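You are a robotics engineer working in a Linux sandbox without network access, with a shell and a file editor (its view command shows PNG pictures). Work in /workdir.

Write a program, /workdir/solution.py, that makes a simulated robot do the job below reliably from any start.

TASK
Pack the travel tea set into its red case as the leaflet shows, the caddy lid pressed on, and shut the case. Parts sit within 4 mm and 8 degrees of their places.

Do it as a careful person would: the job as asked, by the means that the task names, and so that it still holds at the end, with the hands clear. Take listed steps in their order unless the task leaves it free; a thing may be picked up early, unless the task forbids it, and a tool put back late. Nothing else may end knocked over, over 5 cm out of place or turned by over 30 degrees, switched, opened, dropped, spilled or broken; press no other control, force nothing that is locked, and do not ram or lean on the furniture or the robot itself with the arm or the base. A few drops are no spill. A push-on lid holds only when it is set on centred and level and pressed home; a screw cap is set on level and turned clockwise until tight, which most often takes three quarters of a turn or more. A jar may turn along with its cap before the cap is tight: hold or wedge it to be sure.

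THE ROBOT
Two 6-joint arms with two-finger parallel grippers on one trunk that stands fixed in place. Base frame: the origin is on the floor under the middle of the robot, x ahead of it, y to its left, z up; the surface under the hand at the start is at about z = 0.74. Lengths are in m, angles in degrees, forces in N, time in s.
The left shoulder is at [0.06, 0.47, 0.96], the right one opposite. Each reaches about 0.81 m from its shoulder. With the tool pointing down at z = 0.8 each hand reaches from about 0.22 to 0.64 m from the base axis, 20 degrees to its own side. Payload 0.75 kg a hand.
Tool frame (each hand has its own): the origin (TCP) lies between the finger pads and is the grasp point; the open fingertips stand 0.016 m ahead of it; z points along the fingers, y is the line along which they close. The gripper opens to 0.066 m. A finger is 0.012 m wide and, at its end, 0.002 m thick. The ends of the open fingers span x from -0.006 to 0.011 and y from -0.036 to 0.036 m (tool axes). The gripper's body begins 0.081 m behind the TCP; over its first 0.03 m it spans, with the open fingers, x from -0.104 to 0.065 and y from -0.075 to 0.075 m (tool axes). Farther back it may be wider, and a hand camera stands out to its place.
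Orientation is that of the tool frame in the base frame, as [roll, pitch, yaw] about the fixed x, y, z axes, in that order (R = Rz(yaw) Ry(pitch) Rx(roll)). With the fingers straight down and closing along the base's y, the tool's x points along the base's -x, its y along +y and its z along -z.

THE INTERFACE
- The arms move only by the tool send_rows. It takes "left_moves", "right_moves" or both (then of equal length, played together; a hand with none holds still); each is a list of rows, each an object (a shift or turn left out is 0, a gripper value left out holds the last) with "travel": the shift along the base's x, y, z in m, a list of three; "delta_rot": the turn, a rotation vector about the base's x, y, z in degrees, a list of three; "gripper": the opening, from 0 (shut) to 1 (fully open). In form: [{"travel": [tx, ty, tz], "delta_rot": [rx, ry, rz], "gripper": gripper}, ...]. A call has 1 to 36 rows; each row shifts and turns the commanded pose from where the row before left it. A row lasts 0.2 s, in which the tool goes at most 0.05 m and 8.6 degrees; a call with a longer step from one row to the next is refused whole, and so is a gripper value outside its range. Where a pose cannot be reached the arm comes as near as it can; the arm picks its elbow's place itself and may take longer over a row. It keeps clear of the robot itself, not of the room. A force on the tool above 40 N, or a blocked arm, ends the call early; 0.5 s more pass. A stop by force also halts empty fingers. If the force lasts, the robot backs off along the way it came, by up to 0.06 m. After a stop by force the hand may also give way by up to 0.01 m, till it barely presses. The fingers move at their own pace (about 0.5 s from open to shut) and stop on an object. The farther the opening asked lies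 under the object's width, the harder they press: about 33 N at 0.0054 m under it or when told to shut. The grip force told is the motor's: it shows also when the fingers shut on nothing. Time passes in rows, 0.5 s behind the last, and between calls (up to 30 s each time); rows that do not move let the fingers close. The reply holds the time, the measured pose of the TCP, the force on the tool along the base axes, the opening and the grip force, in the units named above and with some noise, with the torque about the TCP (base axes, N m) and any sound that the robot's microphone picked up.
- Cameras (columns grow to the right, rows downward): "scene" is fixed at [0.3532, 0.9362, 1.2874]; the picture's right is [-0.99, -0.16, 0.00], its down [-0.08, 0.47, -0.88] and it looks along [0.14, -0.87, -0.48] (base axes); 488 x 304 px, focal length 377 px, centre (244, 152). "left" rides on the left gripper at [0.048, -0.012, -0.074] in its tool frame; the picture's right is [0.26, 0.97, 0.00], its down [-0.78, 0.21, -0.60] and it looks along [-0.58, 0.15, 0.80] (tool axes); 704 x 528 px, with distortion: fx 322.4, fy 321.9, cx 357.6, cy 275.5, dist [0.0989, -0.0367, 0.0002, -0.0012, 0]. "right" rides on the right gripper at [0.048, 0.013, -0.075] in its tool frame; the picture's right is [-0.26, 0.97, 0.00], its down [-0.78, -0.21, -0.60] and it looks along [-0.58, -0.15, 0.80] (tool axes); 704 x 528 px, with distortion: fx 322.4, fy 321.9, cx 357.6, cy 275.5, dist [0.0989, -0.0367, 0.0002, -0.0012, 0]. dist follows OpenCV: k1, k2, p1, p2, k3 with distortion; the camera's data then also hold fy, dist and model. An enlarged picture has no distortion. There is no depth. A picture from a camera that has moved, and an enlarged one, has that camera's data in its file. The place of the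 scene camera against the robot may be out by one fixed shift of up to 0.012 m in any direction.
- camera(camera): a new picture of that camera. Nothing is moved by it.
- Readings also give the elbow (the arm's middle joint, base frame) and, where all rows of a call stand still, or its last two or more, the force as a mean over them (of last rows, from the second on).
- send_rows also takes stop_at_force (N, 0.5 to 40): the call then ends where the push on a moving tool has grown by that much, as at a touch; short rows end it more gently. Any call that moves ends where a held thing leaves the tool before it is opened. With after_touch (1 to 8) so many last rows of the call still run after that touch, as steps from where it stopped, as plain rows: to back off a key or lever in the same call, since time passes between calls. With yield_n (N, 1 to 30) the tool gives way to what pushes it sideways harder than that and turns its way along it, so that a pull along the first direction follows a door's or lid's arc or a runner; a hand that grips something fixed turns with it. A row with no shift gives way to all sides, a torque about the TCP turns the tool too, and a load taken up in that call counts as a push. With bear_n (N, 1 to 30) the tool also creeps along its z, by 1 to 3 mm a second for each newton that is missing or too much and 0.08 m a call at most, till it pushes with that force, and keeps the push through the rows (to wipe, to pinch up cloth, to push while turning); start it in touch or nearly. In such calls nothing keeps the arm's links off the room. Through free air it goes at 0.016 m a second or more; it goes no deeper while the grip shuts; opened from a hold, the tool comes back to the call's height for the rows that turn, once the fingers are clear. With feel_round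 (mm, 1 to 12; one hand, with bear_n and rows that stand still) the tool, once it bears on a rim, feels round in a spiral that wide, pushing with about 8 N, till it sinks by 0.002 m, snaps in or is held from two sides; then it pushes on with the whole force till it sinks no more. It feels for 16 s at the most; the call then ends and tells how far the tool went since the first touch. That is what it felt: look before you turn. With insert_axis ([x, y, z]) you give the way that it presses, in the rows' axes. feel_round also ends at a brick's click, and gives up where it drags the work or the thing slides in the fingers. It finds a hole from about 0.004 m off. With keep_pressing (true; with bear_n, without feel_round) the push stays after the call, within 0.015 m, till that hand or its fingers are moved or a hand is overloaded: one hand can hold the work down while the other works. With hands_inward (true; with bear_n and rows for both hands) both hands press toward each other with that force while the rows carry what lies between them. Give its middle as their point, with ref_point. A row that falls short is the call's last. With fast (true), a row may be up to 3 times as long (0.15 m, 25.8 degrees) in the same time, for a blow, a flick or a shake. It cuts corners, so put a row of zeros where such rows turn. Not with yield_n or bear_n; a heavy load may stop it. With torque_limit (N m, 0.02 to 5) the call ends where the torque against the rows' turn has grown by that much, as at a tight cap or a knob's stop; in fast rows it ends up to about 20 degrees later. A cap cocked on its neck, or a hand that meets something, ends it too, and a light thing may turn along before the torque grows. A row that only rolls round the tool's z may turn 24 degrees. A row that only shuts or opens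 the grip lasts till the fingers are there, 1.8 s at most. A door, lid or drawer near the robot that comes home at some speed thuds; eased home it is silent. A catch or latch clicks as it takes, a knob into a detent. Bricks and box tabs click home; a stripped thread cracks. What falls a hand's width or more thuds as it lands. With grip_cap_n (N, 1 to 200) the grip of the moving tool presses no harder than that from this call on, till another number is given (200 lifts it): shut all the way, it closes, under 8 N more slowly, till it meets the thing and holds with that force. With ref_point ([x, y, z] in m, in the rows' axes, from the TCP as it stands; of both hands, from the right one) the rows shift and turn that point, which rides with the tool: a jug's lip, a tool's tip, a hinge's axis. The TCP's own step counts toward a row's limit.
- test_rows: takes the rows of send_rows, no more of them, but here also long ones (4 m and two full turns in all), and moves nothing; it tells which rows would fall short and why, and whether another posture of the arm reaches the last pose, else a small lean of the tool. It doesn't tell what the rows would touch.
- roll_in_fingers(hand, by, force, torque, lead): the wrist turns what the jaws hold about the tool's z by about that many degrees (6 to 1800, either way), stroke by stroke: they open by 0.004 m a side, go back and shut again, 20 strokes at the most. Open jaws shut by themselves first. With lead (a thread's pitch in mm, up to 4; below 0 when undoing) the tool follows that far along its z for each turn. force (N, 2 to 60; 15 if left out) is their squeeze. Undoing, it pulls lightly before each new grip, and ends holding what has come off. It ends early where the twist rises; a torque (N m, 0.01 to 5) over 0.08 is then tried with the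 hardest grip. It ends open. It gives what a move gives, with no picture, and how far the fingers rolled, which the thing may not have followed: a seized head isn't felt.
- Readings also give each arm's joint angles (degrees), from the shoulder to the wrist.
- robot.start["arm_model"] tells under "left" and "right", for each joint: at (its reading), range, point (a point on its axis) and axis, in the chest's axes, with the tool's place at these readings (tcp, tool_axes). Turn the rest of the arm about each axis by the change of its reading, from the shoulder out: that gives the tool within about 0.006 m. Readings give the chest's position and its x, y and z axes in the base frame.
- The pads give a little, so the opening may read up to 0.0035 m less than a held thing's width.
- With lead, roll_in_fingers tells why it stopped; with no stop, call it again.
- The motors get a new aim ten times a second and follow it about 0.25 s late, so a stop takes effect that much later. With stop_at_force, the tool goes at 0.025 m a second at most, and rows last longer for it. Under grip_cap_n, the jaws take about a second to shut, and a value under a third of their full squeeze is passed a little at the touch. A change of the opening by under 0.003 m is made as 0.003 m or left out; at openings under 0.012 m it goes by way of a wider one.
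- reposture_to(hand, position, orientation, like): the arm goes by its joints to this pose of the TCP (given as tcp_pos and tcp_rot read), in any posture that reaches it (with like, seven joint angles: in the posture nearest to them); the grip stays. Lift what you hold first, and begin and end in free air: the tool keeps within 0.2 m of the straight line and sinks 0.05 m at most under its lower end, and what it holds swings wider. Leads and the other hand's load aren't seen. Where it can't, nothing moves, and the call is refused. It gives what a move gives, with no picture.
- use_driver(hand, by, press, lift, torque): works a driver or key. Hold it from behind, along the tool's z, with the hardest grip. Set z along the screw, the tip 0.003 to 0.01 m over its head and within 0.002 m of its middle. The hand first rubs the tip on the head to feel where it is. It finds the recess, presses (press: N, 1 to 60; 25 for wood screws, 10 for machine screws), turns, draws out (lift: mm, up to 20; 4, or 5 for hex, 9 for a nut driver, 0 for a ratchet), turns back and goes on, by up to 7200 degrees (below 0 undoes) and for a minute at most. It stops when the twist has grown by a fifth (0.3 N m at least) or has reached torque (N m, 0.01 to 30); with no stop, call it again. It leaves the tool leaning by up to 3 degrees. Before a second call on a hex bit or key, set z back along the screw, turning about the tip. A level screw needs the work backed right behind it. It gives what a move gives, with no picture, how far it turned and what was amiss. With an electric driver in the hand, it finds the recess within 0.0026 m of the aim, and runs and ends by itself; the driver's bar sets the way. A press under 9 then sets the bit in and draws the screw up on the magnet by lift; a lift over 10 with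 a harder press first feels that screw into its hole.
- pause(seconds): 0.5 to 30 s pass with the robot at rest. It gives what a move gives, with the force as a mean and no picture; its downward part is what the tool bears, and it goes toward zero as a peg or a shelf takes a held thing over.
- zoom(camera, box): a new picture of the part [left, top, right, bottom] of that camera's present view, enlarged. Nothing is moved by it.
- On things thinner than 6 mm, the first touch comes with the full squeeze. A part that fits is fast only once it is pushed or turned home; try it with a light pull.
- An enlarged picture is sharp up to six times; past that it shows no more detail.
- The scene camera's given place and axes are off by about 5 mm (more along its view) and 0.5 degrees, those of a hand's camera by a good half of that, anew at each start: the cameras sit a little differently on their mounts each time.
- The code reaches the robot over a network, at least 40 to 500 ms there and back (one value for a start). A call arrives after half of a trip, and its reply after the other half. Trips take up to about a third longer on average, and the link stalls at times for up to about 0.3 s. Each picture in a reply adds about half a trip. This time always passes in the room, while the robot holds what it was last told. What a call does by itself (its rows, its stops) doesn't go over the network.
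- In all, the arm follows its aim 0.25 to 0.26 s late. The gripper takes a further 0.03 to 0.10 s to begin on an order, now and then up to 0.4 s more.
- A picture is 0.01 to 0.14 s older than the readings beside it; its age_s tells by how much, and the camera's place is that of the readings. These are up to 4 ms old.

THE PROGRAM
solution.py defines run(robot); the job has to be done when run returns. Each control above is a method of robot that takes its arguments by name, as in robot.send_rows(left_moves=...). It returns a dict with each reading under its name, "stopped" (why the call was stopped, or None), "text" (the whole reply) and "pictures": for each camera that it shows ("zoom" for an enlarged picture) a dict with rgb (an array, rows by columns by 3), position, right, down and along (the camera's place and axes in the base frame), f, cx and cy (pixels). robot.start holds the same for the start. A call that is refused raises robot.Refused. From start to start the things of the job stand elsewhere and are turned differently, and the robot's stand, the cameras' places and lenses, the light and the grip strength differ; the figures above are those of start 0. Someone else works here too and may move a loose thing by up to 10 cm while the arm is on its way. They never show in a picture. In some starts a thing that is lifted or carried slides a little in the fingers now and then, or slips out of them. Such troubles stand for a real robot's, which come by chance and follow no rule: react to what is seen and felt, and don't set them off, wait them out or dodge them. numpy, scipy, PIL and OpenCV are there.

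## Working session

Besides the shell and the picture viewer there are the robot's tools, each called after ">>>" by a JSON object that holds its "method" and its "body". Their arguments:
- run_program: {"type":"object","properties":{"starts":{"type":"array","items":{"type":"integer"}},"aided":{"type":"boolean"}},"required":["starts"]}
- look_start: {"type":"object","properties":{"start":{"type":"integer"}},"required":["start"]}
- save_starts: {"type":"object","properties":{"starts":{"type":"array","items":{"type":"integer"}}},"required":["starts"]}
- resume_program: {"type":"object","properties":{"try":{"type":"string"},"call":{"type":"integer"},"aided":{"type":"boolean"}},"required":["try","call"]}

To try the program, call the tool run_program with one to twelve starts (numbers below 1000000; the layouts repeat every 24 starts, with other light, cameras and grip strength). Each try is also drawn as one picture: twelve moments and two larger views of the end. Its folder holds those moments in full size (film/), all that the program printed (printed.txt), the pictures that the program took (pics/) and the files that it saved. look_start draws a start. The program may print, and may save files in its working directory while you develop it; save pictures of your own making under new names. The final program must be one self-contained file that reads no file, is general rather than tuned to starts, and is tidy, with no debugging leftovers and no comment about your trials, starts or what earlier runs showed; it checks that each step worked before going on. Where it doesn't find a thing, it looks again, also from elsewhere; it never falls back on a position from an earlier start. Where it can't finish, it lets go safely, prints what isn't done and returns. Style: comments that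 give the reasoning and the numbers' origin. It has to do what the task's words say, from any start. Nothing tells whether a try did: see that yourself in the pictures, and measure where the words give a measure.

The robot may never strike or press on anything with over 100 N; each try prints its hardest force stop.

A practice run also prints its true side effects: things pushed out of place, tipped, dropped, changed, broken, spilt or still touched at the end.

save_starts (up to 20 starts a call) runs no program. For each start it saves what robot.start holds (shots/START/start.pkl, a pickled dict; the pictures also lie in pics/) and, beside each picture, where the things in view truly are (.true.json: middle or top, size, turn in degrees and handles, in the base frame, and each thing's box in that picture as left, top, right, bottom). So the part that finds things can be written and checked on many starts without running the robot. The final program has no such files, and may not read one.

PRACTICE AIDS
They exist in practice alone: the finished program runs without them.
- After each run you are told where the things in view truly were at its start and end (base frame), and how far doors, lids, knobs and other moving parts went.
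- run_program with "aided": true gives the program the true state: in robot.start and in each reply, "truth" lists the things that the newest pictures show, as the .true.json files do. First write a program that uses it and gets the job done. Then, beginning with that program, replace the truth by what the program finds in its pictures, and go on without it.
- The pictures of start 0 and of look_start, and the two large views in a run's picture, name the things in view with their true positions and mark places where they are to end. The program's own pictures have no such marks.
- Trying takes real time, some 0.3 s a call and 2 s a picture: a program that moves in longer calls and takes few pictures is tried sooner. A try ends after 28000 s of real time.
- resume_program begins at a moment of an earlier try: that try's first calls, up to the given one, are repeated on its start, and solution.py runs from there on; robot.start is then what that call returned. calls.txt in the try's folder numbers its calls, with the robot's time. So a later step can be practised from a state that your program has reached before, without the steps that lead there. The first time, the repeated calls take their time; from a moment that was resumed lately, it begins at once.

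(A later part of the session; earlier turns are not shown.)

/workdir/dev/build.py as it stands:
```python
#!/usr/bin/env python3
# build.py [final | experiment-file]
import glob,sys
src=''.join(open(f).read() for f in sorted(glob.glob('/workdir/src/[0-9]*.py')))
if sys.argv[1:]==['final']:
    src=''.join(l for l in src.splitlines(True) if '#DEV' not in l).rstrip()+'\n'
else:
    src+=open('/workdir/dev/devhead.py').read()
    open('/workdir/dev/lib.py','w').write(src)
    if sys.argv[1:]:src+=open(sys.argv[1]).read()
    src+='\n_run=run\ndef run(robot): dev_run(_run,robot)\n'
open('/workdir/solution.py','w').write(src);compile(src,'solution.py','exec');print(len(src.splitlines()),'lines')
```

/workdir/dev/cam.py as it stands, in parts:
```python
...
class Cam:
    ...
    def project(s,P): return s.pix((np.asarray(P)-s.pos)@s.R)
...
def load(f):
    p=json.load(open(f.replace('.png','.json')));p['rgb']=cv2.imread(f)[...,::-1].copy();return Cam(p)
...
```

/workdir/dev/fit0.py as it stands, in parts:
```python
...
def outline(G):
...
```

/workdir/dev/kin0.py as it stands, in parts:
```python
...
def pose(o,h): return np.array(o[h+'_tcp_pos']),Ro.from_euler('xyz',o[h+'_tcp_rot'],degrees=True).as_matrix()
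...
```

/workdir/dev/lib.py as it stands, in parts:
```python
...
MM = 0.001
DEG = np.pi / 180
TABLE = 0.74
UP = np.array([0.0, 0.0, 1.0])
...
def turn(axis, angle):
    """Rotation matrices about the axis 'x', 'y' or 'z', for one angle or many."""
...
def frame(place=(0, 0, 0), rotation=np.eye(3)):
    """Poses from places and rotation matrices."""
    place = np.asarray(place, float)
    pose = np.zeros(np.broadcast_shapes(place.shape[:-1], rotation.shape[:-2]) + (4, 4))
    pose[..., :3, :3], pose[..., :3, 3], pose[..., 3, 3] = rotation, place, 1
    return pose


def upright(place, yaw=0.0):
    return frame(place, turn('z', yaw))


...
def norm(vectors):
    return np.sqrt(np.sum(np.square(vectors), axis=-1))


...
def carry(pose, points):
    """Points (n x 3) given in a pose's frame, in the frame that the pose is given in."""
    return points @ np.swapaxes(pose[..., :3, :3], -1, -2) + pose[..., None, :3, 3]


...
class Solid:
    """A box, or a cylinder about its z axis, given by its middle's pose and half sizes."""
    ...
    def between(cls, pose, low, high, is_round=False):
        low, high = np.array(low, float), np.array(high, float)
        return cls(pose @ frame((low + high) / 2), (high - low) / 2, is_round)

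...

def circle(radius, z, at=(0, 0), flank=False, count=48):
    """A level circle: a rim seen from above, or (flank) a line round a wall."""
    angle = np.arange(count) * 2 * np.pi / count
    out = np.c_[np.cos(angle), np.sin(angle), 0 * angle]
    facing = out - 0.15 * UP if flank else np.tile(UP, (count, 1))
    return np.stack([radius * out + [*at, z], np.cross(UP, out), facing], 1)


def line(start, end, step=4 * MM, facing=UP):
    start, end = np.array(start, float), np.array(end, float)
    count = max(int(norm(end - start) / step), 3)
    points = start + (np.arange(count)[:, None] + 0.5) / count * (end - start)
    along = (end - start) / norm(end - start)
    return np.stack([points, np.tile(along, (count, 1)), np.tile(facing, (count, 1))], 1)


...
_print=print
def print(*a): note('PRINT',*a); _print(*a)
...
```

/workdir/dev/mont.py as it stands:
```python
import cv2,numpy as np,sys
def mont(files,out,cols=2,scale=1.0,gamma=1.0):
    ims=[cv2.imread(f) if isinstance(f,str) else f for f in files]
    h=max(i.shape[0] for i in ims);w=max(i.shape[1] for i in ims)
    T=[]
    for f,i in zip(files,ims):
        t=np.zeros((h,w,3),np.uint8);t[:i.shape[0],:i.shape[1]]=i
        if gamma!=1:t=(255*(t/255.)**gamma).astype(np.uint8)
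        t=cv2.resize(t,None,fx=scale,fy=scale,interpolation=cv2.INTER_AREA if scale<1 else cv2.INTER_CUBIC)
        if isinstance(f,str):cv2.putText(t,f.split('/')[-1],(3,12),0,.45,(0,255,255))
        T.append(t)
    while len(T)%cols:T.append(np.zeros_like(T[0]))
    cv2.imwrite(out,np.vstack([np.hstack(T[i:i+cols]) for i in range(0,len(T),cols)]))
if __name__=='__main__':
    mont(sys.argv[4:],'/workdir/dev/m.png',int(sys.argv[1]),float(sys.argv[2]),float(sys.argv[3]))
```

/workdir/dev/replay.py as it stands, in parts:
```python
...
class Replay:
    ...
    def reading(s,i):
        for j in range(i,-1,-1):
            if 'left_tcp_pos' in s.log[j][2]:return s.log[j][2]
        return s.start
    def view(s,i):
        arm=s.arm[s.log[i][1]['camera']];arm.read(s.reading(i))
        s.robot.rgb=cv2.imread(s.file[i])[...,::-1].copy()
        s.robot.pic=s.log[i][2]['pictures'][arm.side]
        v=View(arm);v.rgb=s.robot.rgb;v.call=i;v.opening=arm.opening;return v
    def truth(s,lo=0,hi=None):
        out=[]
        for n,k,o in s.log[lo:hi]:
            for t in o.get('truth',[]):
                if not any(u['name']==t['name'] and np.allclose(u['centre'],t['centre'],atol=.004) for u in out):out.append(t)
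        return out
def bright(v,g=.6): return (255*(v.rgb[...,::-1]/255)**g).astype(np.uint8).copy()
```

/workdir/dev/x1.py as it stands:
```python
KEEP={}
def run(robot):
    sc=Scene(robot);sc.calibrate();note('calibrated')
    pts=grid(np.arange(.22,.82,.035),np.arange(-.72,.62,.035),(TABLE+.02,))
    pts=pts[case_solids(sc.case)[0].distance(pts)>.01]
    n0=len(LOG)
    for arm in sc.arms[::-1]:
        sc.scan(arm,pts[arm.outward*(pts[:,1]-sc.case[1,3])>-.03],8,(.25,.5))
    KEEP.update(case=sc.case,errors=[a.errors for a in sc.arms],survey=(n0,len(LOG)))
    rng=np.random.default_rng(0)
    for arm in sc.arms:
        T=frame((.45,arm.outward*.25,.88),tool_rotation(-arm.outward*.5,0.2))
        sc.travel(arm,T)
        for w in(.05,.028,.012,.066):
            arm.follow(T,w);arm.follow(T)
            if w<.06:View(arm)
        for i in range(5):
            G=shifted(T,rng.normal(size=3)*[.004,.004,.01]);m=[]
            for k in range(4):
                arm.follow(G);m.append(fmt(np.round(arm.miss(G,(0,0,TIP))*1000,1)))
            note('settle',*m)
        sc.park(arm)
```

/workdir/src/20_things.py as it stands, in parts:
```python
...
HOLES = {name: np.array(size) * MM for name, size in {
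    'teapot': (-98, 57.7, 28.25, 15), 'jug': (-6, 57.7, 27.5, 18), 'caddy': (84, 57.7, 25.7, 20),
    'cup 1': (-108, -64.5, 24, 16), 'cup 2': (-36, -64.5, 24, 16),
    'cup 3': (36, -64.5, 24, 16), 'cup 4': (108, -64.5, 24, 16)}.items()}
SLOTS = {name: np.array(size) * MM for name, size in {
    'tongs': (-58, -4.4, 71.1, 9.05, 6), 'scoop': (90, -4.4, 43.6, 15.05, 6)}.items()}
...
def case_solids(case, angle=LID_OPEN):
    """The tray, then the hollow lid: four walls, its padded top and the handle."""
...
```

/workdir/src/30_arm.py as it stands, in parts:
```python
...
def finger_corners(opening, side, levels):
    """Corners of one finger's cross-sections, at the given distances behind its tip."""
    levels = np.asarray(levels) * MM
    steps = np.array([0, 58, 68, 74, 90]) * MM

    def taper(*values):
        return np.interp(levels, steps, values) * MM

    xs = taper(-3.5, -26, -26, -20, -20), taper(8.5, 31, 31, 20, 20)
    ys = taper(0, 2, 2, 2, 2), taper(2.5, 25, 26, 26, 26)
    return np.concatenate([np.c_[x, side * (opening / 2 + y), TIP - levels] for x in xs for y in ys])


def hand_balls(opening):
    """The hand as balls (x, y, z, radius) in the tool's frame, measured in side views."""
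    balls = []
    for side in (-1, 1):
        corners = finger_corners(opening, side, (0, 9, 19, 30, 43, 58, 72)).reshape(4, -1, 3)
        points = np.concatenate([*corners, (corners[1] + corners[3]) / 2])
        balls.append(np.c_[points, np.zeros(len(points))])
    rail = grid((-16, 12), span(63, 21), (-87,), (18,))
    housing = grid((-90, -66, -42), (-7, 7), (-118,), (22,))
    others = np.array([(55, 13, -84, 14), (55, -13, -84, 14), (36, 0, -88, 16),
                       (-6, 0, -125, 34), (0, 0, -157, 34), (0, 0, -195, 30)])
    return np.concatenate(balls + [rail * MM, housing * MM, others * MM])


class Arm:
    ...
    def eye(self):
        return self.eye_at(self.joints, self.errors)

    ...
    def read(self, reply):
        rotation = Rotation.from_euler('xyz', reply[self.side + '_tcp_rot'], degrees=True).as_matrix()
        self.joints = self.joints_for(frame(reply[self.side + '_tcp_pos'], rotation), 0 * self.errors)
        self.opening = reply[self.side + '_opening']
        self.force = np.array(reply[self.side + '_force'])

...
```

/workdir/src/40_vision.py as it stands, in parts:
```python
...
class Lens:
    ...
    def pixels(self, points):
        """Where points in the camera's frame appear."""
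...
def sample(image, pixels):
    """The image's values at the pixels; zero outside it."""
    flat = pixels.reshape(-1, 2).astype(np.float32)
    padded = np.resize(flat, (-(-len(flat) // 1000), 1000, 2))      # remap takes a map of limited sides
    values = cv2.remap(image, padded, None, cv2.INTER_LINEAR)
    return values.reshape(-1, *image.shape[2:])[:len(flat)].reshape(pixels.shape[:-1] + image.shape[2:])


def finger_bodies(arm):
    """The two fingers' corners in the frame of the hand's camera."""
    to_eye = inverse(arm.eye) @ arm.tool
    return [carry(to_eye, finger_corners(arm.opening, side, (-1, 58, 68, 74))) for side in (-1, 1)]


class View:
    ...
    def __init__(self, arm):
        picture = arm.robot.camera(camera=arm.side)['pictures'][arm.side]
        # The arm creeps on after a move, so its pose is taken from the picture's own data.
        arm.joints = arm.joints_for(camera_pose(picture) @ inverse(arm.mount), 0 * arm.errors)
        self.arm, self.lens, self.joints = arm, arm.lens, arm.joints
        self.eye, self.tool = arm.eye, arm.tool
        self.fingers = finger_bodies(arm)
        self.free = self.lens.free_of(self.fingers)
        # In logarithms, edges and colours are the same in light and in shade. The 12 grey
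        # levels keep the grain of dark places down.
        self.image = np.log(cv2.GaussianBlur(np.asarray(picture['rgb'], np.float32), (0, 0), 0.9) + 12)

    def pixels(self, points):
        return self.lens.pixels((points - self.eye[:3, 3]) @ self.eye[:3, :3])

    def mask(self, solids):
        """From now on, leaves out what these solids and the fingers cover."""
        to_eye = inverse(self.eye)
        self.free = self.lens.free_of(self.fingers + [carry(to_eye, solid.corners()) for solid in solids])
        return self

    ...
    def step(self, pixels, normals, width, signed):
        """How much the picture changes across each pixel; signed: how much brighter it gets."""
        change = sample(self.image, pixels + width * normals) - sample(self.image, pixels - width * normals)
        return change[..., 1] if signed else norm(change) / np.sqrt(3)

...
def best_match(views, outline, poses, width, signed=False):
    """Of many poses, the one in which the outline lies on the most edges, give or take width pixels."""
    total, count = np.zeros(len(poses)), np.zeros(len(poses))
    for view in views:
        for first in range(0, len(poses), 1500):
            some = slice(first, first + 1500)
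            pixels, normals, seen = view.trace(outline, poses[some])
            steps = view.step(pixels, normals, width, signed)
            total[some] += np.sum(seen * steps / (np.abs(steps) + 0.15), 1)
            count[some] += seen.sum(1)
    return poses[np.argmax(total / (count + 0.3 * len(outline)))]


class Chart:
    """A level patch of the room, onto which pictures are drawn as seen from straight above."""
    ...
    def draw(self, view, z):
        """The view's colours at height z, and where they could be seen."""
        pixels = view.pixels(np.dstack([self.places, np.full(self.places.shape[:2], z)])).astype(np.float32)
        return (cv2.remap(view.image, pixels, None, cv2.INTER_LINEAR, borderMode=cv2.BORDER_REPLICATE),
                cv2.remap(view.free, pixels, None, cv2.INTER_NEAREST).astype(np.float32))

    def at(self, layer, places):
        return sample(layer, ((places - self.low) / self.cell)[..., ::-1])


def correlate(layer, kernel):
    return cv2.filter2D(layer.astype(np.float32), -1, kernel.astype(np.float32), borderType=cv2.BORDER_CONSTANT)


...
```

```bash
cd /workdir/dev && cat t5.py | head -50; python3 - <<'EOF'
import pickle
P=pickle.load(open('P.pkl','rb'));print(type(P),len(P))
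x=P[0] if isinstance(P,(list,tuple)) else list(P.items())[0]
print(str(x)[:600])
EOF
cat t6.py | head -30
```

```text
from fit0 import *
from mont import mont
V,G=pickle.load(open('V.pkl','rb'))
CAL={}
for h in('left','right'):
    U=[v for v in V if v['run']=='006_start3' and v['h']==h and v['n']>160];D=[]
    for v in U:
        p,R=pose(v['o'],h);Y=Rz(v['yaw']);o=np.array([*v['c'],.772])
        D.append((ik(h,p,R),R.T@(Y@v['C0'].pos+o-p),R.T@Y@v['C0'].R,Y@v['C'].pos+o-[0,0,.001],Y@v['C'].R,p,R))
    mp=np.mean([d[1] for d in D],0);mR=Ro.from_matrix([d[2] for d in D]).mean().as_matrix()
    def model(q,x,h=h,mp=mp,mR=mR):
        p,R=fk(h,q+np.radians(x[:6]));B=Ro.from_rotvec(x[15:18],degrees=True).as_matrix();p=B@(p-[.4,0,.77])+[.4,0,.77]+x[12:15]/1000;R=B@R
        return p+R@(mp+x[6:9]/1000),R@Ro.from_rotvec(x[9:12],degrees=True).as_matrix()@mR,p,R
    sig=[3]*6+[10]*3+[.3]*3+[10,10,10,1,1,1]
    x=least_squares(lambda x:np.r_[np.ravel([np.r_[(model(d[0],x)[0]-d[3])*1000,3*Ro.from_matrix(model(d[0],x)[1]@d[4].T).as_rotvec(degrees=True)] for d in D]),.3*x/sig],np.zeros(18)).x
    CAL[h]=lambda q,x=x,model=model:model(q,x)
L=pickle.load(open('../runs/007_start3/log.pkl','rb'))
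from layouts import truth
P=[l for l in L if l['kind']=='pic' and l['tag']!='full' and l['h']!='scene']
T=[t for t in truth(3) if t['name'] not in('tea case','tea case lid','leaflet')]
out=[]
for k,l in enumerate(P):
    C=Cam(l['pic']);C.pos,C.R=CAL[l['h']](ik(l['h'],*pose(l['o'],l['h'])))[:2]
    t=min([t for t in T if t['name']==l['tag'][0]],key=lambda t:np.linalg.norm(C.project(t['centre'])-[352,264]))
    out.append((t,C))
S=[(l['tag'],Cam(l['pic']),CAL['left'](ik('left',*pose(l['o'],'left')))[2:]) for l in L if l['kind']=='pic' and l['h']=='scene']
pickle.dump((out,S),open('P.pkl','wb'))
tiles=[]
for t,C in out[1::2]:
    if t['name'] in('bamboo tongs','bamboo scoop') or (t['name']=='small tea cup' and t['centre'][1]<.4):continue
    c=np.array(t['centre']);c[2]=.74;d=c-C.pos;d[2]=0;d/=np.linalg.norm(d);s=np.cross(d,[0,0,1])
    u,z=np.meshgrid(np.arange(-.038,.038,.0002),np.arange(.085,-.015,-.0002))
    m=(C.project(c+u[...,None]*s+z[...,None]*[0,0,1])-.5).astype(np.float32);im=cv2.remap(C.rgb[...,::-1],m[...,0],m[...,1],cv2.INTER_CUBIC)
    im=(255*(im/255)**.7).astype(np.uint8);ov=im.copy()
    for a in range(-30,31,10):cv2.line(ov,(190+5*a,0),(190+5*a,500),(255,0,0))
    for a in range(0,81,10):cv2.line(ov,(0,425-5*a),(380,425-5*a),(255,0,0))
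    tiles.append(cv2.addWeighted(im,.7,ov,.3,0))
mont(tiles,'m.png',4)
<class 'tuple'> 2
[({'name': 'clay teapot', 'centre': [0.318, -0.262, 0.769], 'size': [0.06, 0.074, 0.059], 'yaw': 133.0, 'tilt': 0, 'foot_top_z': [0.74, 0.799], 'box': [270, 131, 286, 148]}, <cam.Cam object at 0x7f33df953380>), ({'name': 'clay teapot', 'centre': [0.318, -0.262, 0.769], 'size': [0.06, 0.074, 0.059], 'yaw': 133.0, 'tilt': 0, 'foot_top_z': [0.74, 0.799], 'box': [270, 131, 286, 148]}, <cam.Cam object at 0x7f33df438a50>), ({'name': 'infuser basket', 'centre': [0.519, 0.233, 0.762], 'size': [0.054, 0.054, 0.045], 'yaw': 35.0, 'tilt': 0, 'foot_top_z': [0.74, 0.785], 'box': [203, 170, 222, 190]}, <cam
from fit0 import *
from mont import mont
O,S=pickle.load(open('P.pkl','rb'))
GU={'clay teapot':[(27.5,56,1),(24,56,1),(25,0,0)],
'infuser basket':[(27,45,1),(20.5,45,1),(27,34,0),(19.5,0,0)],
'teapot lid':[(26,9,1),(8.5,22.5,1),(26,6,0),(8,11,0)],
'porcelain jug':[(28,66,1),(25,66,1),(28,42,0),(28,35,0),(25,0,0)],
'brass strainer':[(29,24,1),(26,24,1),(29,12,0),(14,0,0)],
'small tea caddy':[(22.2,59,1),(19.5,60,1),(25,47,0),(25,42,0),(25,38,0),(25,0,0)],
'caddy stopper':[(21.5,7,1),(7,20,1),(21.5,5,0),(19,0,0)],
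'small tea cup':[(25,36,1),(22.5,36,1),(17,0,0)],
'caddy lid':[(25,30.5,1),(16,32,1),(13,32,1),(25,0,0)]}
tiles=[];t2=[]
for k in range(0,len(O),2):
    t=O[k][0];Cs=[O[k][1],O[k+1][1]]
    if t['name'] not in GU:
        for C in Cs:
            u,v=np.meshgrid(np.arange(-.076,.076,.0002),np.arange(.03,-.03,-.0002))
            m=(C.project(np.stack([u,v,0*u],-1)@Rz(t['yaw']).T+[*t['centre'][:2],.756])-.5).astype(np.float32);im=cv2.remap(C.rgb[...,::-1],m[...,0],m[...,1],cv2.INTER_CUBIC);ov=im.copy()
            for a in range(-70,71,10):cv2.line(ov,(380+5*a,0),(380+5*a,500),(255,0,0));cv2.line(ov,(0,150+5*a),(760,150+5*a),(255,0,0))
            t2.append(cv2.addWeighted(im,.8,ov,.2,0));print(t['name'],Rz(t['yaw']).T@(C.pos-t['centre']))
        continue
    g=np.array(GU[t['name']],float);x=np.r_[np.array(t['centre'][:2])*1000,g[:,:2].ravel()]
    def pts(x,C,i,dr=0):
        a0=np.arctan2(*(C.pos[:2]*1000-np.array(t['centre'][:2])*1000)[::-1]);a=a0+(np.linspace(-3.1,3.1,60) if g[i,2] else np.linspace(-1,1,30))
        r,z=x[2+2*i]+dr,x[3+2*i];return np.c_[x[0]+r*np.cos(a),x[1]+r*np.sin(a),740+z+0*a]/1000
    for reach in(7,5,3,2):
        obs=[]
        for ci,C in enumerate(Cs):
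            img=cv2.GaussianBlur(C.rgb.astype(np.float32),(0,0),1.2)
```

```bash
cd /workdir/dev && python3 - <<'EOF'
p='/workdir/src/10_geometry.py';s=open(p).read()
i=s.index("def circle(");j=s.index("def line(")
s=s[:i]+'''def circle(radius, z, at=(0, 0), overhang=None, count=48):
    """A level circle: a rim seen from above, or a line round a wall that overhangs it by that slope."""
    angle = np.arange(count) * 2 * np.pi / count
    out = np.c_[np.cos(angle), np.sin(angle), 0 * angle]
    facing = np.tile(UP, (count, 1)) if overhang is None else out - (overhang + 0.05) * UP
    return np.stack([radius * out + [*at, z], np.cross(UP, out), facing], 1)


def moved(outline, pose):
    return outline @ pose[:3, :3].T + np.outer((1, 0, 0), pose[:3, 3])


'''+s[j:]
open(p,'w').write(s)
p='/workdir/src/30_arm.py';s=open(p).read()
s=s.replace("steps = np.array([0, 58, 68, 74, 90]) * MM","steps = np.array([0, 56, 66, 74, 90]) * MM")
s=s.replace("taper(-3.5, -26, -26, -20, -20), taper(8.5, 31, 31, 20, 20)","taper(-1.2, -21.3, -24, -24, -20), taper(8.9, 27.3, 31, 28, 20)")
s=s.replace("taper(0, 2, 2, 2, 2), taper(2.5, 25, 26, 26, 26)","taper(0, 3, 3, 3, 3), taper(2.5, 24, 26, 26, 26)")
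s=s.replace("(0, 9, 19, 30, 43, 58, 72)","(0, 9, 19, 30, 43, 56, 70)")
open(p,'w').write(s)
p='/workdir/src/40_vision.py';s=open(p).read()
s=s.replace("""    return [carry(to_eye, finger_corners(arm.opening, side, (-1, 58, 68, 74))) for side in (-1, 1)]""",
"""    return [carry(to_eye, finger_corners(arm.opening, side, levels))
            for side in (-1, 1) for levels in ((-0.5, 56), (56, 66, 74))]""")
open(p,'w').write(s)
EOF
./build.py x1.py; cat > t24.py <<'EOF'
from lib import *
import lib,cam
from mont import mont
O,S=pickle.load(open('P.pkl','rb'));T=[]
SP={'clay teapot':(40.5,55.5,45,5,20),'porcelain jug':(34.5,64,50,5,14)}
for t,C in O:
    if t['name'] not in SP:continue
    r1,z1,a,rs,L=SP[t['name']];lib._print(t)
    yaw=t['yaw']*DEG;P=upright((*t['centre'][:2],.74),yaw)
    end=frame((0,-r1*MM,z1*MM),turn('x',(90-a)*DEG))
    o=np.concatenate([moved(np.concatenate([circle(rs*MM,0,count=24)]+[line((s*rs*MM,0,0),(s*rs*MM,0,-L*MM),MM) for s in(-1,1)]),end),circle(.0275,.056) if 'tea' in t['name'] else circle(.028,.066)])
    px=C.project(carry(P,o[:,0]))-.5;c=C.project(carry(P,np.array([[0,-.012,.045]])))[0]
    h=np.abs(px-c).max()*1.25;k=350/h
    im=cv2.warpAffine((255*(C.rgb[...,::-1]/255)**.6).astype(np.uint8),np.array([[k,0,350-k*c[0]],[0,k,350-k*c[1]]]),(700,700),flags=cv2.INTER_CUBIC)
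    for p in (px-c)*k+350:cv2.circle(im,tuple(int(x) for x in p),1,(0,255,0),-1)
    T.append(im)
mont(T,'m.png',2,.8)
EOF
python3 t24.py
```

```text
953 lines
{'name': 'clay teapot', 'centre': [0.318, -0.262, 0.769], 'size': [0.06, 0.074, 0.059], 'yaw': 133.0, 'tilt': 0, 'foot_top_z': [0.74, 0.799], 'box': [270, 131, 286, 148]}
{'name': 'clay teapot', 'centre': [0.318, -0.262, 0.769], 'size': [0.06, 0.074, 0.059], 'yaw': 133.0, 'tilt': 0, 'foot_top_z': [0.74, 0.799], 'box': [270, 131, 286, 148]}
{'name': 'porcelain jug', 'centre': [0.287, 0.306, 0.774], 'size': [0.056, 0.066, 0.067], 'yaw': -58.0, 'tilt': 0, 'foot_top_z': [0.74, 0.807], 'box': [283, 172, 305, 202]}
{'name': 'porcelain jug', 'centre': [0.287, 0.306, 0.774], 'size': [0.056, 0.066, 0.067], 'yaw': -58.0, 'tilt': 0, 'foot_top_z': [0.74, 0.807], 'box': [283, 172, 305, 202]}
```

View /workdir/dev/m.png

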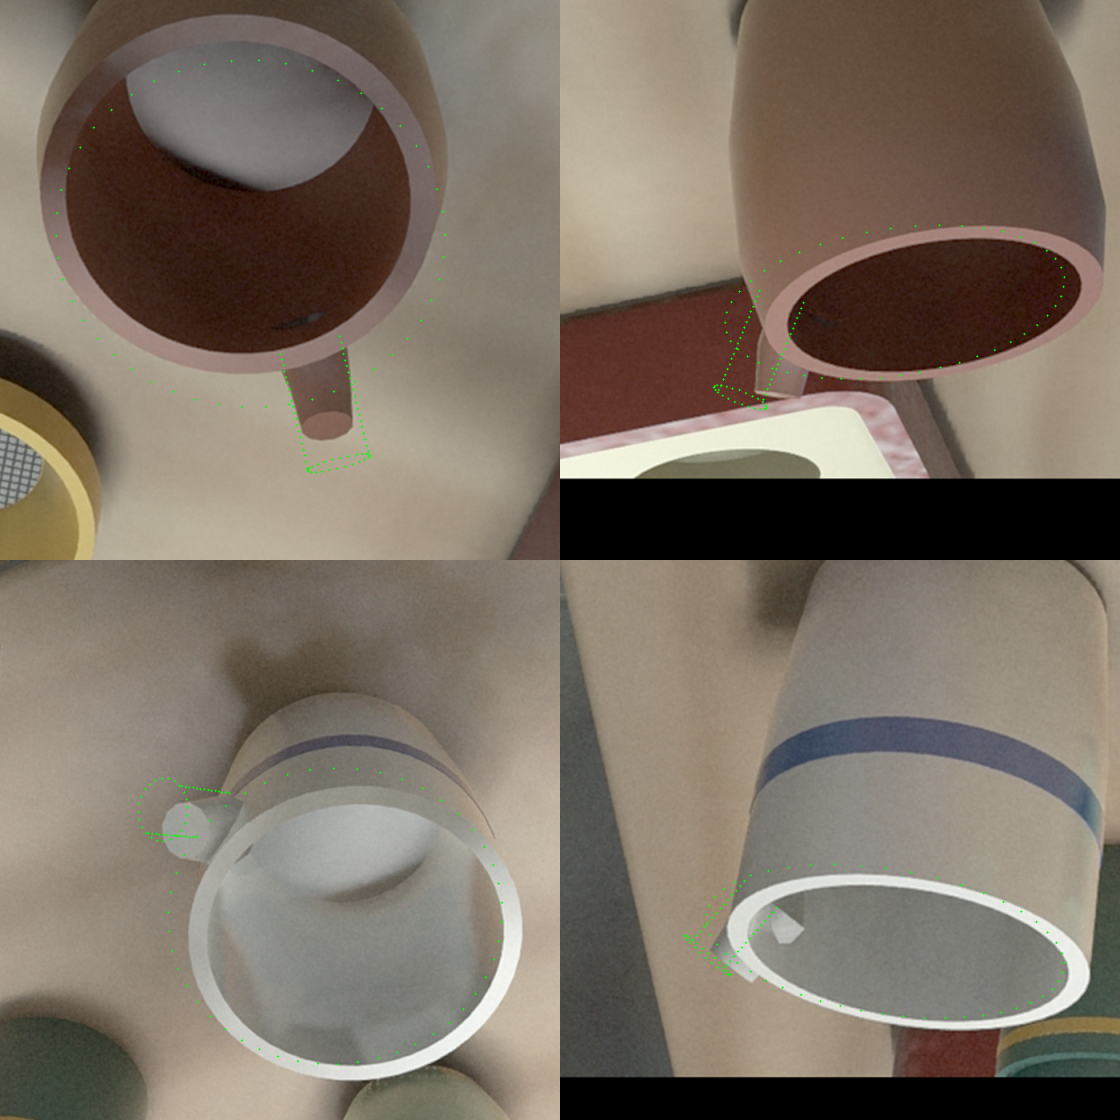

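```bash
cd /workdir/dev && python3 - <<'EOF'
s=open('t24.py').read()
s=s.replace("(40.5,55.5,45,5,20)","(40.5,56.5,55,4,20,7,5.5)").replace("(34.5,64,50,5,14)","(34.5,64,50,4.5,12,5,6.3)")
s=s.replace("rs,L=SP[t['name']];lib._print(t)","rs,L,off,rb=SP[t['name']]").replace(".74),yaw)",".74),yaw)@frame((0,off*MM,0))").replace("(s*rs*MM,0,-L*MM)","(s*rb*MM,0,-L*MM)").replace("'m.png',2,.8","'m.png',4,.55").replace("1,(0,255,0)","2,(0,255,0)")
open('t24.py','w').write(s)
EOF
python3 t24.py
cat > t25.py <<'EOF'
from replay import *
from mont import mont
R=Replay('008_start16');a,b=R.keep['survey']
mont([bright(R.view(i),.8) for i in R.calls if a<=i<b],'m2.png',4,.5)
EOF
python3 t25.py
```

```text
(no output)
```

View /workdir/dev/m.png

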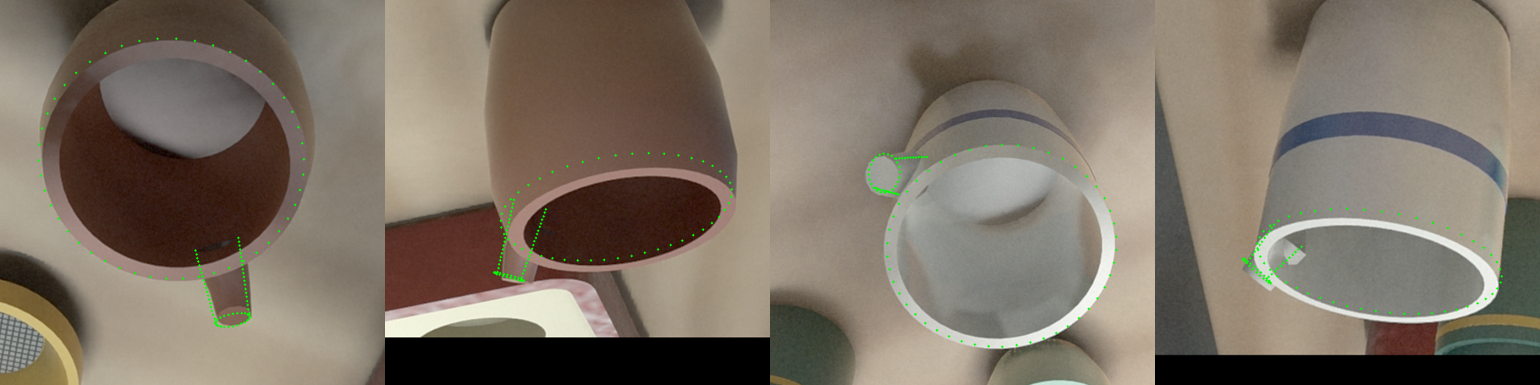

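View /workdir/dev/m2.png

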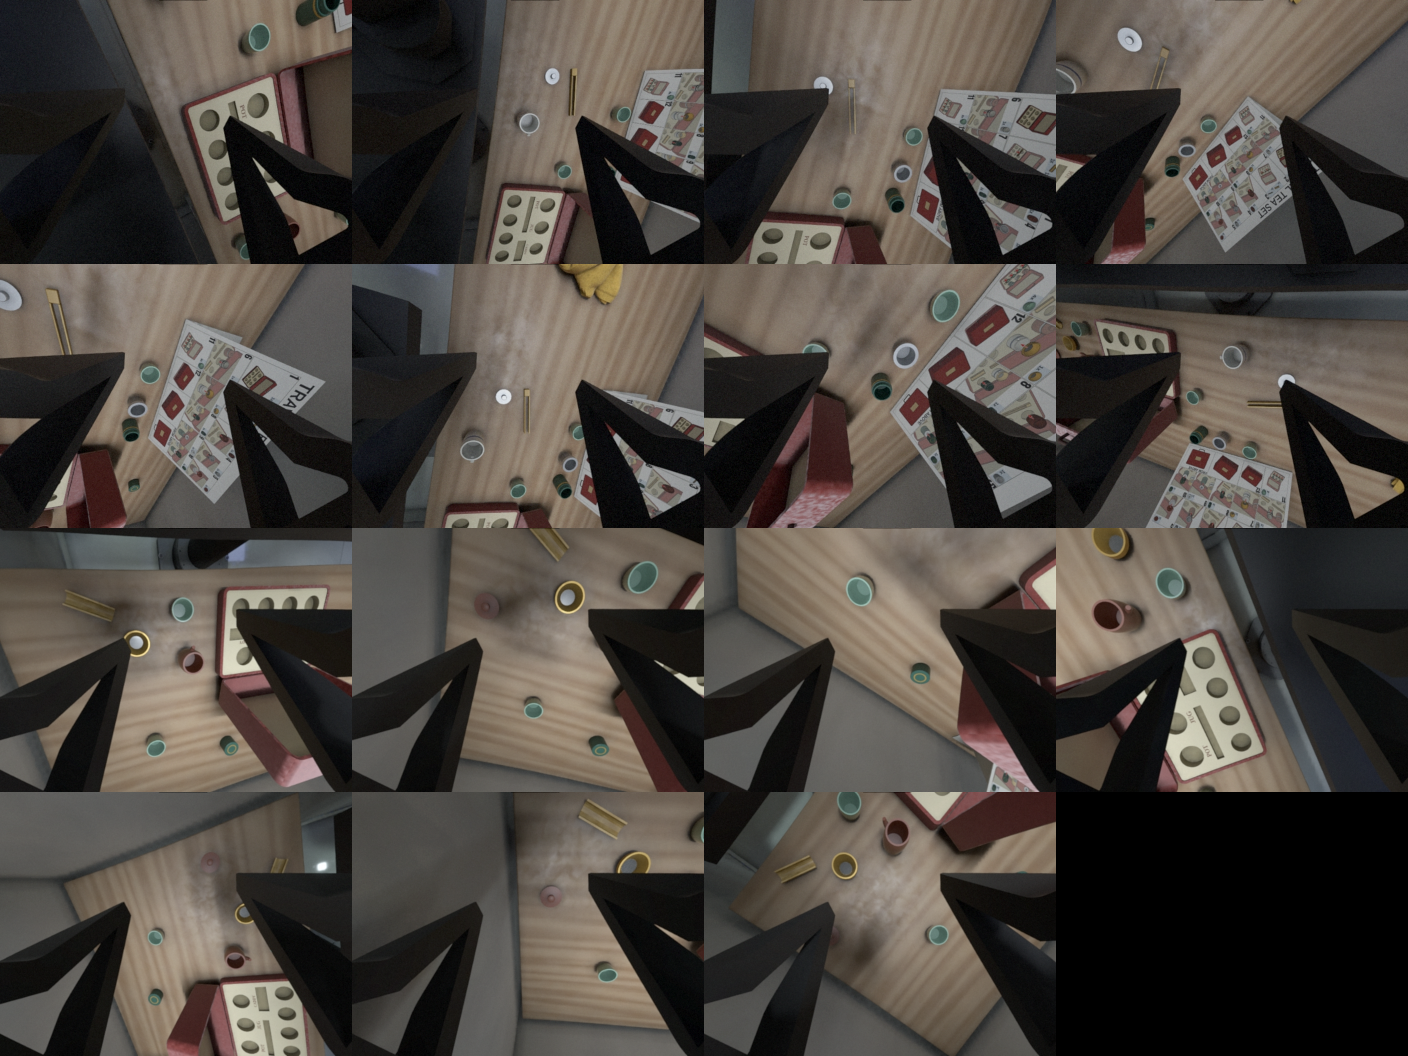

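```bash
cd /workdir/dev && cat > t26.py <<'EOF'
from replay import *
np.set_printoptions(precision=3,suppress=True,linewidth=200)
R=Replay('008_start16')
for i,(n,k,o) in enumerate(R.log):
    if o['stopped']:
        p=R.reading(i-1);lib._print(i,p['clock'],p['right_tcp_pos'],p['right_joint angles'],p['right_force']);lib._print(o['text']);lib._print(np.array([r['travel']+r['delta_rot'] for r in k['right_moves']]))
lib._print(R.start['arm_model']['right']['range'],R.start['pictures']['scene']['position'])
F=[]
for n in (0,5,14,15,16,17):
    R=Replay(f'008_start{n}')
    for nm,k,o in R.log:
        for s in('left','right'):
            if s+'_moves' in k:R.arm[s].read(o);F.append((R.arm[s].joints[2]/DEG,norm(o[s+'_force'])))
F=np.array(F)
for a,b in((15,25),(25,32),(32,45),(45,70),(70,150)):m=(F[:,0]>a)&(F[:,0]<=b);lib._print(a,b,m.sum(),np.percentile(F[m,1],[50,90,100]))
EOF
python3 t26.py
```

```text
76 132.8 [0.3439, -0.6333, 1.0523] [-23.7, -3.8, 0.0, 96.6, -10.2, 91.1, -40.5] [12.1, 13.6, 11.7]
clock: 134.7
left_tcp_pos: [0.2663, 0.4377, 1.1172]
left_tcp_rot: [-154.3, -8.6, 162.0]
left_force: [1.5, 1.4, 0.8]
left_torque: [0.05, 0.19, -0.1]
left_opening: 0.0659
left_finger_force: 0.1
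left_joint angles: [-9.2, -18.0, 0.0, 102.0, 20.8, 114.3, -19.7]
left_elbow: [0.0239, 0.464, 1.2641]
right_tcp_pos: [0.3707, -0.6175, 1.059]
right_tcp_rot: [178.0, -7.3, 178.6]
right_force: [8.2, -1.4, 5.0]
right_torque: [-0.11, 0.07, -0.05]
right_opening: 0.0659
right_finger_force: 0.0
right_joint angles: [-24.8, 2.0, 0.0, 88.1, -1.0, 97.4, -23.3]
right_elbow: [0.1241, -0.499, 1.2579]
right joints allow a turn about the tool's z of: [190.0, -150.0]
chest position: [0.0001, -0.0002, 0.9602]
chest axes: [[1.0, 0.0, 0.0], [0.0, 1.0, -0.0001], [0.0, 0.0001, 1.0]]
stops so far: 1, the hardest at 40 N
stopped in row 4 (right hand): the force on the tool passed its limit at 40 N (the readings are from after the stop); the commanded pose is now the measured one
[[ 0.014 -0.003  0.001  3.163 -1.009 -5.71 ]
 [ 0.011 -0.001  0.005  2.743 -1.573 -5.758]
 [ 0.011 -0.     0.005  2.896 -1.179 -5.824]
 [ 0.011  0.     0.005  3.044 -0.781 -5.864]
 [ 0.011  0.001  0.005  3.187 -0.381 -5.877]
 [ 0.012  0.001  0.005  3.326  0.019 -5.865]
 [ 0.012  0.001  0.005  3.46   0.417 -5.827]
 [ 0.012  0.002  0.005  3.592  0.811 -5.764]
 [ 0.012  0.002  0.006  3.721  1.199 -5.677]
 [ 0.012  0.002  0.006  3.848  1.578 -5.567]]
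[[-175.0, 175.0], [-104.0, 70.0], [0.0, 0.0], [2.0, 178.0], [-175.0, 175.0], [-105.0, 126.0], [-175.0, 175.0]] [0.164 0.908 1.134]
15 25 16 [21.954 24.9   25.247]
25 32 28 [22.111 23.667 25.698]
32 45 52 [18.744 22.13  25.97 ]
45 70 75 [14.01  18.123 24.517]
70 150 378 [ 9.442 13.37  28.027]
```

```bash
cd /workdir/dev && cat >> ../src/20_things.py <<'EOF'
class Part:
    """A part of the set. Its frame lies in the middle of its foot, turned like the case's once packed.

    Sizes are given in mm. shape lists stacked cylinders as (radius, top), or one bar as (half
    length, half width, top). edges lists circles as (radius, z) or (radius, z, overhang). grip
    is the fingertips' height and the width there. The part goes on the one below, or in the foam,
    with its foot at the height rise; it is then sunk into that by depth, with that much play.
    """

    def __init__(self, name, shape, edges, grip, depth, play, below=None, rise=None, extra=()):
        self.name, self.kind, self.below = name, name.rstrip(' 1234'), below
        self.shape = np.array(shape) * MM
        self.is_bar = self.shape.shape[1] == 3
        self.height, self.radius = self.shape[-1, -1], self.shape[:, 0].max()
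        self.grip_z, self.width = np.array(grip) * MM
        self.depth, self.play = depth * MM, play * MM
        self.rims = [np.array(edge) * MM for edge in edges if len(edge) == 2]
        self.outline = np.concatenate([circle(edge[0] * MM, edge[1] * MM, (0, 0), *edge[2:]) for edge in edges]
                                      + list(extra))
        self.spout = None                   # its outline, if there is one
        self.period = 0.0                   # the least turn that leaves it looking the same
        self.balance = 0.0                  # where along x its weight is centred
        self.offset = frame((0, 0, rise * MM) if below else (*{**HOLES, **SLOTS}[name][:2], -self.depth))
        self.pose = None                    # None while it isn't known
        self.packed = False

    def solids(self, pose=None):
        pose = self.pose if pose is None else pose
        feet = np.r_[0, self.shape[:-1, -1]]
        solids = [Solid.between(pose, (-size[0], -size[-2], foot), (size[0], size[-2], size[-1]), not self.is_bar)
                  for size, foot in zip(self.shape, feet)]
        if self.spout is not None:
            solids.append(Solid.between(pose, self.spout[:, 0].min(0), self.spout[:, 0].max(0)))
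        return solids

    def corners(self, pose):
        return np.concatenate([solid.corners() for solid in self.solids(pose)])

    def seat(self, case):
        """Where it belongs: on the part below as that was last seen, else as the leaflet has it."""
        if self.below is None:
            return case @ self.offset
        return (self.below.pose if self.below.packed else self.below.seat(case)) @ self.offset


def spout_outline(reach, z, slope, length, end_radius, root_radius):
    """A spout toward -y: the end face, and both sides as far as they stand out past the rim."""
    end = frame((0, -reach * MM, z * MM), turn('x', (90 - slope) * DEG))
    sides = [line(*carry(end, np.array([(side * end_radius, 0, 0), (side * root_radius, 0, -length)]) * MM), MM)
             for side in (-1, 1)]
    return np.concatenate([moved(circle(end_radius * MM, 0, count=20), end)] + sides)


def bar_outline(half_length, half_width, open_from):
    """The edges of a 16 mm tall bar with 3 mm walls, hollow from open_from to its +x end."""
    def edge(start, end, facing=UP, step=4):
        return line(np.array(start) * MM, np.array(end) * MM, step * MM, facing)

    x, y, edges = half_length, half_width, []
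    for side in (-1, 1):
        edges += [edge((-x, side * y, 16), (x, side * y, 16)),
                  edge((open_from, side * (y - 3), 16), (x, side * (y - 3), 16)),
                  edge((-x, side * y, 0), (x, side * y, 0), (0, side, -0.15))]
        edges += [edge((end, side * y, 16), (end, side * (y - 3), 16)) for end in (-x, x)]
        edges += [edge((end, side * y, 2), (end, side * y, 14), (0, side, -0.15), 2) for end in (-x, x)]
    if open_from > -x:
        edges += [edge((end, 3 - y, 16), (end, y - 3, 16), step=1) for end in (-x, open_from)]
    return edges


def tea_set():
    """The parts, in the leaflet's order."""
    tongs = Part('tongs', [(70, 8, 16)], [], (7.5, 16), 6, 1.0, extra=bar_outline(70, 8, -50))
    scoop = Part('scoop', [(42.5, 14, 16)], [], (7.5, 28), 6, 1.0, extra=bar_outline(42.5, 14, -42.5))
    teapot = Part('teapot', [(27, 16), (30, 56)], [(27.5, 56), (23.5, 56), (25, 0, 0.25)], (35, 60), 15, 3)
    basket = Part('basket', [(22, 34), (27, 45)], [(27, 45), (20.4, 45), (27, 34, 0), (20, 0, 0.25)],
                  (37, 54), 34, 3, teapot, 22)
    pot_lid = Part('teapot lid', [(26, 10), (8.5, 23.5)], [(26, 9), (8.5, 23), (26, 7, 0)],
                   (14, 16), 7, 1.4, basket, 38)
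    jug = Part('jug', [(28, 66)], [(28, 66), (25.3, 66), (28, 47, 0), (28, 40, 0), (25.5, 0, 0.1)], (50, 56), 18, 2)
    strainer = Part('strainer', [(22, 12), (29, 24)], [(29, 24), (26, 24), (29, 12, 0)], (15, 58), 12, 5, jug, 54)
    caddy = Part('caddy', [(25, 46), (22.2, 60)],
                 [(22.2, 60), (19.4, 60), (25, 46, 0), (25, 41, 0), (25, 38, 0), (25, 0, 0)], (35, 50), 20, 0.7)
    stopper = Part('stopper', [(21.6, 7), (7, 21)], [(21.6, 7), (7, 20.5), (21.6, 5, 0)], (11, 14), 5, 0.6, caddy, 55)
    caddy_lid = Part('caddy lid', [(25, 32)], [(25, 31), (16, 32), (13, 32), (25, 0, 0)], (16, 50), 14, 0.4, caddy, 46)
    cups = [Part(f'cup {k}', [(22, 14), (25, 36)], [(25, 36), (22.6, 36), (17, 0, 0.4)], (24, 48), 16, 5)
            for k in (1, 2, 3, 4)]
    teapot.spout = spout_outline(40.5, 56.5, 58, 14, 4, 5)
    jug.spout = spout_outline(34.5, 64, 50, 7, 4.5, 5.6)
    tongs.period = teapot.period = jug.period = 2 * np.pi
    scoop.period = np.pi
    tongs.balance = -11.5 * MM
    return [tongs, scoop, teapot, basket, pot_lid, jug, strainer, caddy, stopper, caddy_lid, *cups]


EOF
python3 - <<'EOF'
p='/workdir/src/40_vision.py';s=open(p).read()
s=s.replace("""        # In logarithms, edges and colours are the same in light and in shade. The 12 grey
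        # levels keep the grain of dark places down.
        self.image = np.log(cv2.GaussianBlur(np.asarray(picture['rgb'], np.float32), (0, 0), 0.9) + 12)
""","""        # Edges are judged by ratios, which are the same in light and in shade. The 12 grey
        # levels keep the grain of dark places down.
        self.image = cv2.GaussianBlur(np.asarray(picture['rgb'], np.float32), (0, 0), 0.9) + 12
""")
s=s.replace("""        \"\"\"How much the picture changes across each pixel; signed: how much brighter it gets.\"\"\"
        change = sample(self.image, pixels + width * normals) - sample(self.image, pixels - width * normals)
        return""","""        \"\"\"By what share the picture changes across each pixel; signed: how much brighter it gets.

        The pixels come in rows, each of which is held against its mean brightness.
        \"\"\"
        after, before = (sample(self.image, pixels + side * width * normals) for side in (1, -1))
        change = 2 * (after - before) / (np.mean(after + before, -2, keepdims=True) + 1)
        return""")
s=s.replace("steps = view.step(pixels, normals, width, signed)","steps = view.step(pixels[..., None, :], normals[..., None, :], width, signed)[..., 0]")
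s=s.replace("""        \"\"\"The view's colours at height z, and where they could be seen.\"\"\"""","""        \"\"\"The logarithms of the view's colours at height z, and where they could be seen.\"\"\"""")
s=s.replace("return (cv2.remap(view.image, pixels, None, cv2.INTER_LINEAR, borderMode=cv2.BORDER_REPLICATE),","return (np.log(cv2.remap(view.image, pixels, None, cv2.INTER_LINEAR, borderMode=cv2.BORDER_REPLICATE)),")
s=s.replace("""    def at(self, layer, places):""","""    def edges(self, views, z):
        \"\"\"The views' edges at height z, added up: cosine and sine of twice their bearing, and the weight.

        Only edges that truly lie at that height fall on the same cells in all views.
        \"\"\"
        total = np.zeros((3, *self.places.shape[:2]), np.float32)
        for view in views:
            colours, seen = self.draw(view, z)
            dy, dx = (cv2.Sobel(colours, -1, *order, scale=1 / 8) for order in ((1, 0), (0, 1)))
            xx, yy, xy = (cv2.transform(product, np.ones((1, 3)) / 3) for product in (dx * dx, dy * dy, dx * dy))
            height = view.eye[2, 3] - z
            far = np.hypot(norm(self.places - view.eye[:2, 3]), height)
            weight = seen * np.minimum(1, 0.25 * height / far ** 2) ** 2    # less where pixels are coarse
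            total += weight * np.array([xx - yy, 2 * xy, xx + yy + 0.002]) / (xx + yy + 0.002)
        return total

    def match(self, edges, outline):
        \"\"\"For a level outline laid on each cell: how well the edges follow it, from -1 to 1.\"\"\"
        half = int(np.abs(outline[:, 0, :2]).max() / self.cell) + 2
        cells = tuple((np.round(outline[:, 0, :2] / self.cell).astype(int) + half).T)
        bearing = 2 * np.arctan2(outline[:, 1, 0], -outline[:, 1, 1])
        sums = []
        for layer, values in zip(edges, (np.cos(bearing), np.sin(bearing), 1)):
            kernel = np.zeros((2 * half + 1, 2 * half + 1))
            np.add.at(kernel, cells, values)
            sums.append(correlate(layer, kernel / len(outline)))
        return (sums[0] + sums[1]) / (sums[2] + 0.25)

    def peaks(self, score, count):
        \"\"\"The cells of the highest peaks.\"\"\"
        tops = np.where(score == cv2.dilate(score, np.ones((15, 15))), score, -1)
        return list(zip(*np.unravel_index(np.argsort(-tops, None)[:count], score.shape)))

    def at(self, layer, places):""")
open(p,'w').write(s)
EOF
./build.py x1.py; cat >> replay.py <<'EOF'
NAMES={'tongs':'bamboo tongs','scoop':'bamboo scoop','teapot':'clay teapot','basket':'infuser basket','teapot lid':'teapot lid','jug':'porcelain jug','strainer':'brass strainer','caddy':'small tea caddy','stopper':'caddy stopper','caddy lid':'caddy lid','cup':'small tea cup'}
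KIND={v:k for k,v in NAMES.items()}
def true_poses(T):
    return [(KIND[t['name']],upright((*t['centre'][:2],t['foot_top_z'][0]),t['yaw']*DEG)@frame((0,{'clay teapot':.007,'porcelain jug':.005}.get(t['name'],0),0))) for t in T if t['name'] in KIND]
EOF
cat > t27.py <<'EOF'
from replay import *
import sys
E=pickle.load(open('E8.pkl','rb'))
for n in map(int,sys.argv[1:]):
    R=Replay(f'008_start{n}');a,b=R.keep['survey'];sc=R.scene
    V=[R.view(i).mask(case_solids(sc.case)) for i in R.calls if a<=i<b];TP=true_poses(R.truth(0,b))
    t0=time.time();chart=Chart((.18,-.75),(.88,.7),1.5*MM);cache={}
    for part in tea_set()[:11]:
        if part.is_bar:
            if 16 not in cache:cache[16]=chart.edges(V,TABLE+.016)
            top=part.outline[part.outline[:,0,2]>.0155];yaws=np.arange(0,180,4)*DEG
            S=np.array([chart.match(cache[16],moved(top,upright((0,0,0),y))) for y in yaws]);score=S.max(0)
        else:
            score=0
            for r,z in part.rims:
                k=round(z/MM)
                if k not in cache:cache[k]=chart.edges(V,TABLE+z)
                score=score+chart.match(cache[k],circle(r,0,count=128))/len(part.rims)
        out=[]
        for c in chart.peaks(score,7 if part.kind=='cup' else 4):
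            d,k=min((norm(p[:2,3]-chart.places[c]),k) for k,p in TP);out.append(f'{score[c]:.2f}:'+(('*' if k==part.kind else k)+f'({d/MM:.0f})' if d<.05 else '-'))
        lib._print(n,part.kind,*out)
    lib._print(time.time()-t0)
EOF
python3 t27.py 16 17 0
```

```text
1085 lines
16 tongs 0.45:*(14) 0.43:*(28) 0.29:scoop(30) 0.28:scoop(31)
16 scoop 0.60:*(4) 0.37:- 0.35:- 0.34:-
16 teapot 0.62:*(5) 0.56:strainer(11) 0.53:jug(15) 0.53:basket(4)
16 basket 0.72:*(14) 0.57:strainer(6) 0.56:cup(11) 0.52:cup(10)
16 teapot lid 0.44:strainer(1) 0.36:*(6) 0.31:stopper(13) 0.27:cup(2)
16 jug 0.63:*(10) 0.45:teapot(9) 0.45:strainer(15) 0.43:basket(2)
16 strainer 0.75:*(4) 0.48:cup(1) 0.47:basket(25) 0.47:cup(23)
16 caddy 0.61:*(14) 0.56:basket(4) 0.49:teapot(3) 0.48:strainer(8)
16 stopper 0.51:*(15) 0.38:strainer(3) 0.26:cup(5) 0.25:cup(7)
16 caddy lid 0.47:strainer(9) 0.38:*(11) 0.35:basket(19) 0.32:stopper(13)
16 cup 0.70:*(4) 0.67:*(10) 0.66:strainer(5) 0.65:*(13) 0.61:basket(15) 0.57:*(10) 0.45:caddy(24)
13.832247018814087
17 tongs 0.50:*(20) 0.47:*(1) 0.26:- 0.25:teapot(47)
17 scoop 0.50:*(2) 0.38:tongs(7) 0.36:tongs(24) 0.35:tongs(25)
17 teapot 0.56:*(3) 0.54:jug(2) 0.46:cup(6) 0.44:caddy(7)
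17 basket 0.58:cup(3) 0.54:*(2) 0.52:cup(2) 0.52:cup(2)
17 teapot lid 0.38:*(3) 0.36:cup(1) 0.36:caddy lid(1) 0.35:cup(6)
17 jug 0.69:*(1) 0.34:basket(13) 0.34:caddy(11) 0.34:teapot(9)
17 strainer 0.53:cup(2) 0.50:*(2) 0.46:cup(3) 0.45:cup(2)
17 caddy 0.59:teapot(3) 0.57:*(2) 0.52:cup(6) 0.43:cup(2)
17 stopper 0.32:cup(3) 0.32:cup(6) 0.31:*(3) 0.30:caddy lid(4)
17 caddy lid 0.57:*(3) 0.48:cup(5) 0.41:cup(1) 0.32:cup(7)
17 cup 0.73:*(4) 0.69:*(1) 0.69:*(2) 0.64:*(1) 0.53:caddy lid(3) 0.47:teapot(10) 0.43:basket(4)
12.189625024795532
0 tongs 0.46:*(13) 0.46:*(8) 0.39:*(25) 0.33:-
0 scoop 0.47:*(6) 0.42:- 0.38:- 0.37:-
0 teapot 0.64:*(9) 0.57:jug(7) 0.53:basket(13) 0.46:caddy(10)
0 basket 0.74:*(8) 0.50:cup(12) 0.50:cup(10) 0.48:cup(10)
0 teapot lid 0.37:caddy lid(9) 0.35:strainer(3) 0.29:cup(7) 0.29:cup(8)
0 jug 0.69:*(7) 0.49:teapot(12) 0.46:basket(15) 0.34:caddy(12)
0 strainer 0.72:*(6) 0.50:cup(7) 0.50:cup(7) 0.44:basket(3)
0 caddy 0.64:*(7) 0.52:teapot(7) 0.50:basket(16) 0.42:jug(6)
0 stopper 0.41:*(5) 0.35:caddy lid(5) 0.32:strainer(14) 0.30:cup(9)
0 caddy lid 0.60:*(7) 0.38:strainer(9) 0.36:basket(2) 0.34:cup(11)
0 cup 0.72:*(9) 0.71:*(9) 0.66:*(8) 0.64:*(9) 0.62:basket(6) 0.58:strainer(12) 0.53:caddy lid(7)
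12.43046522140503
```

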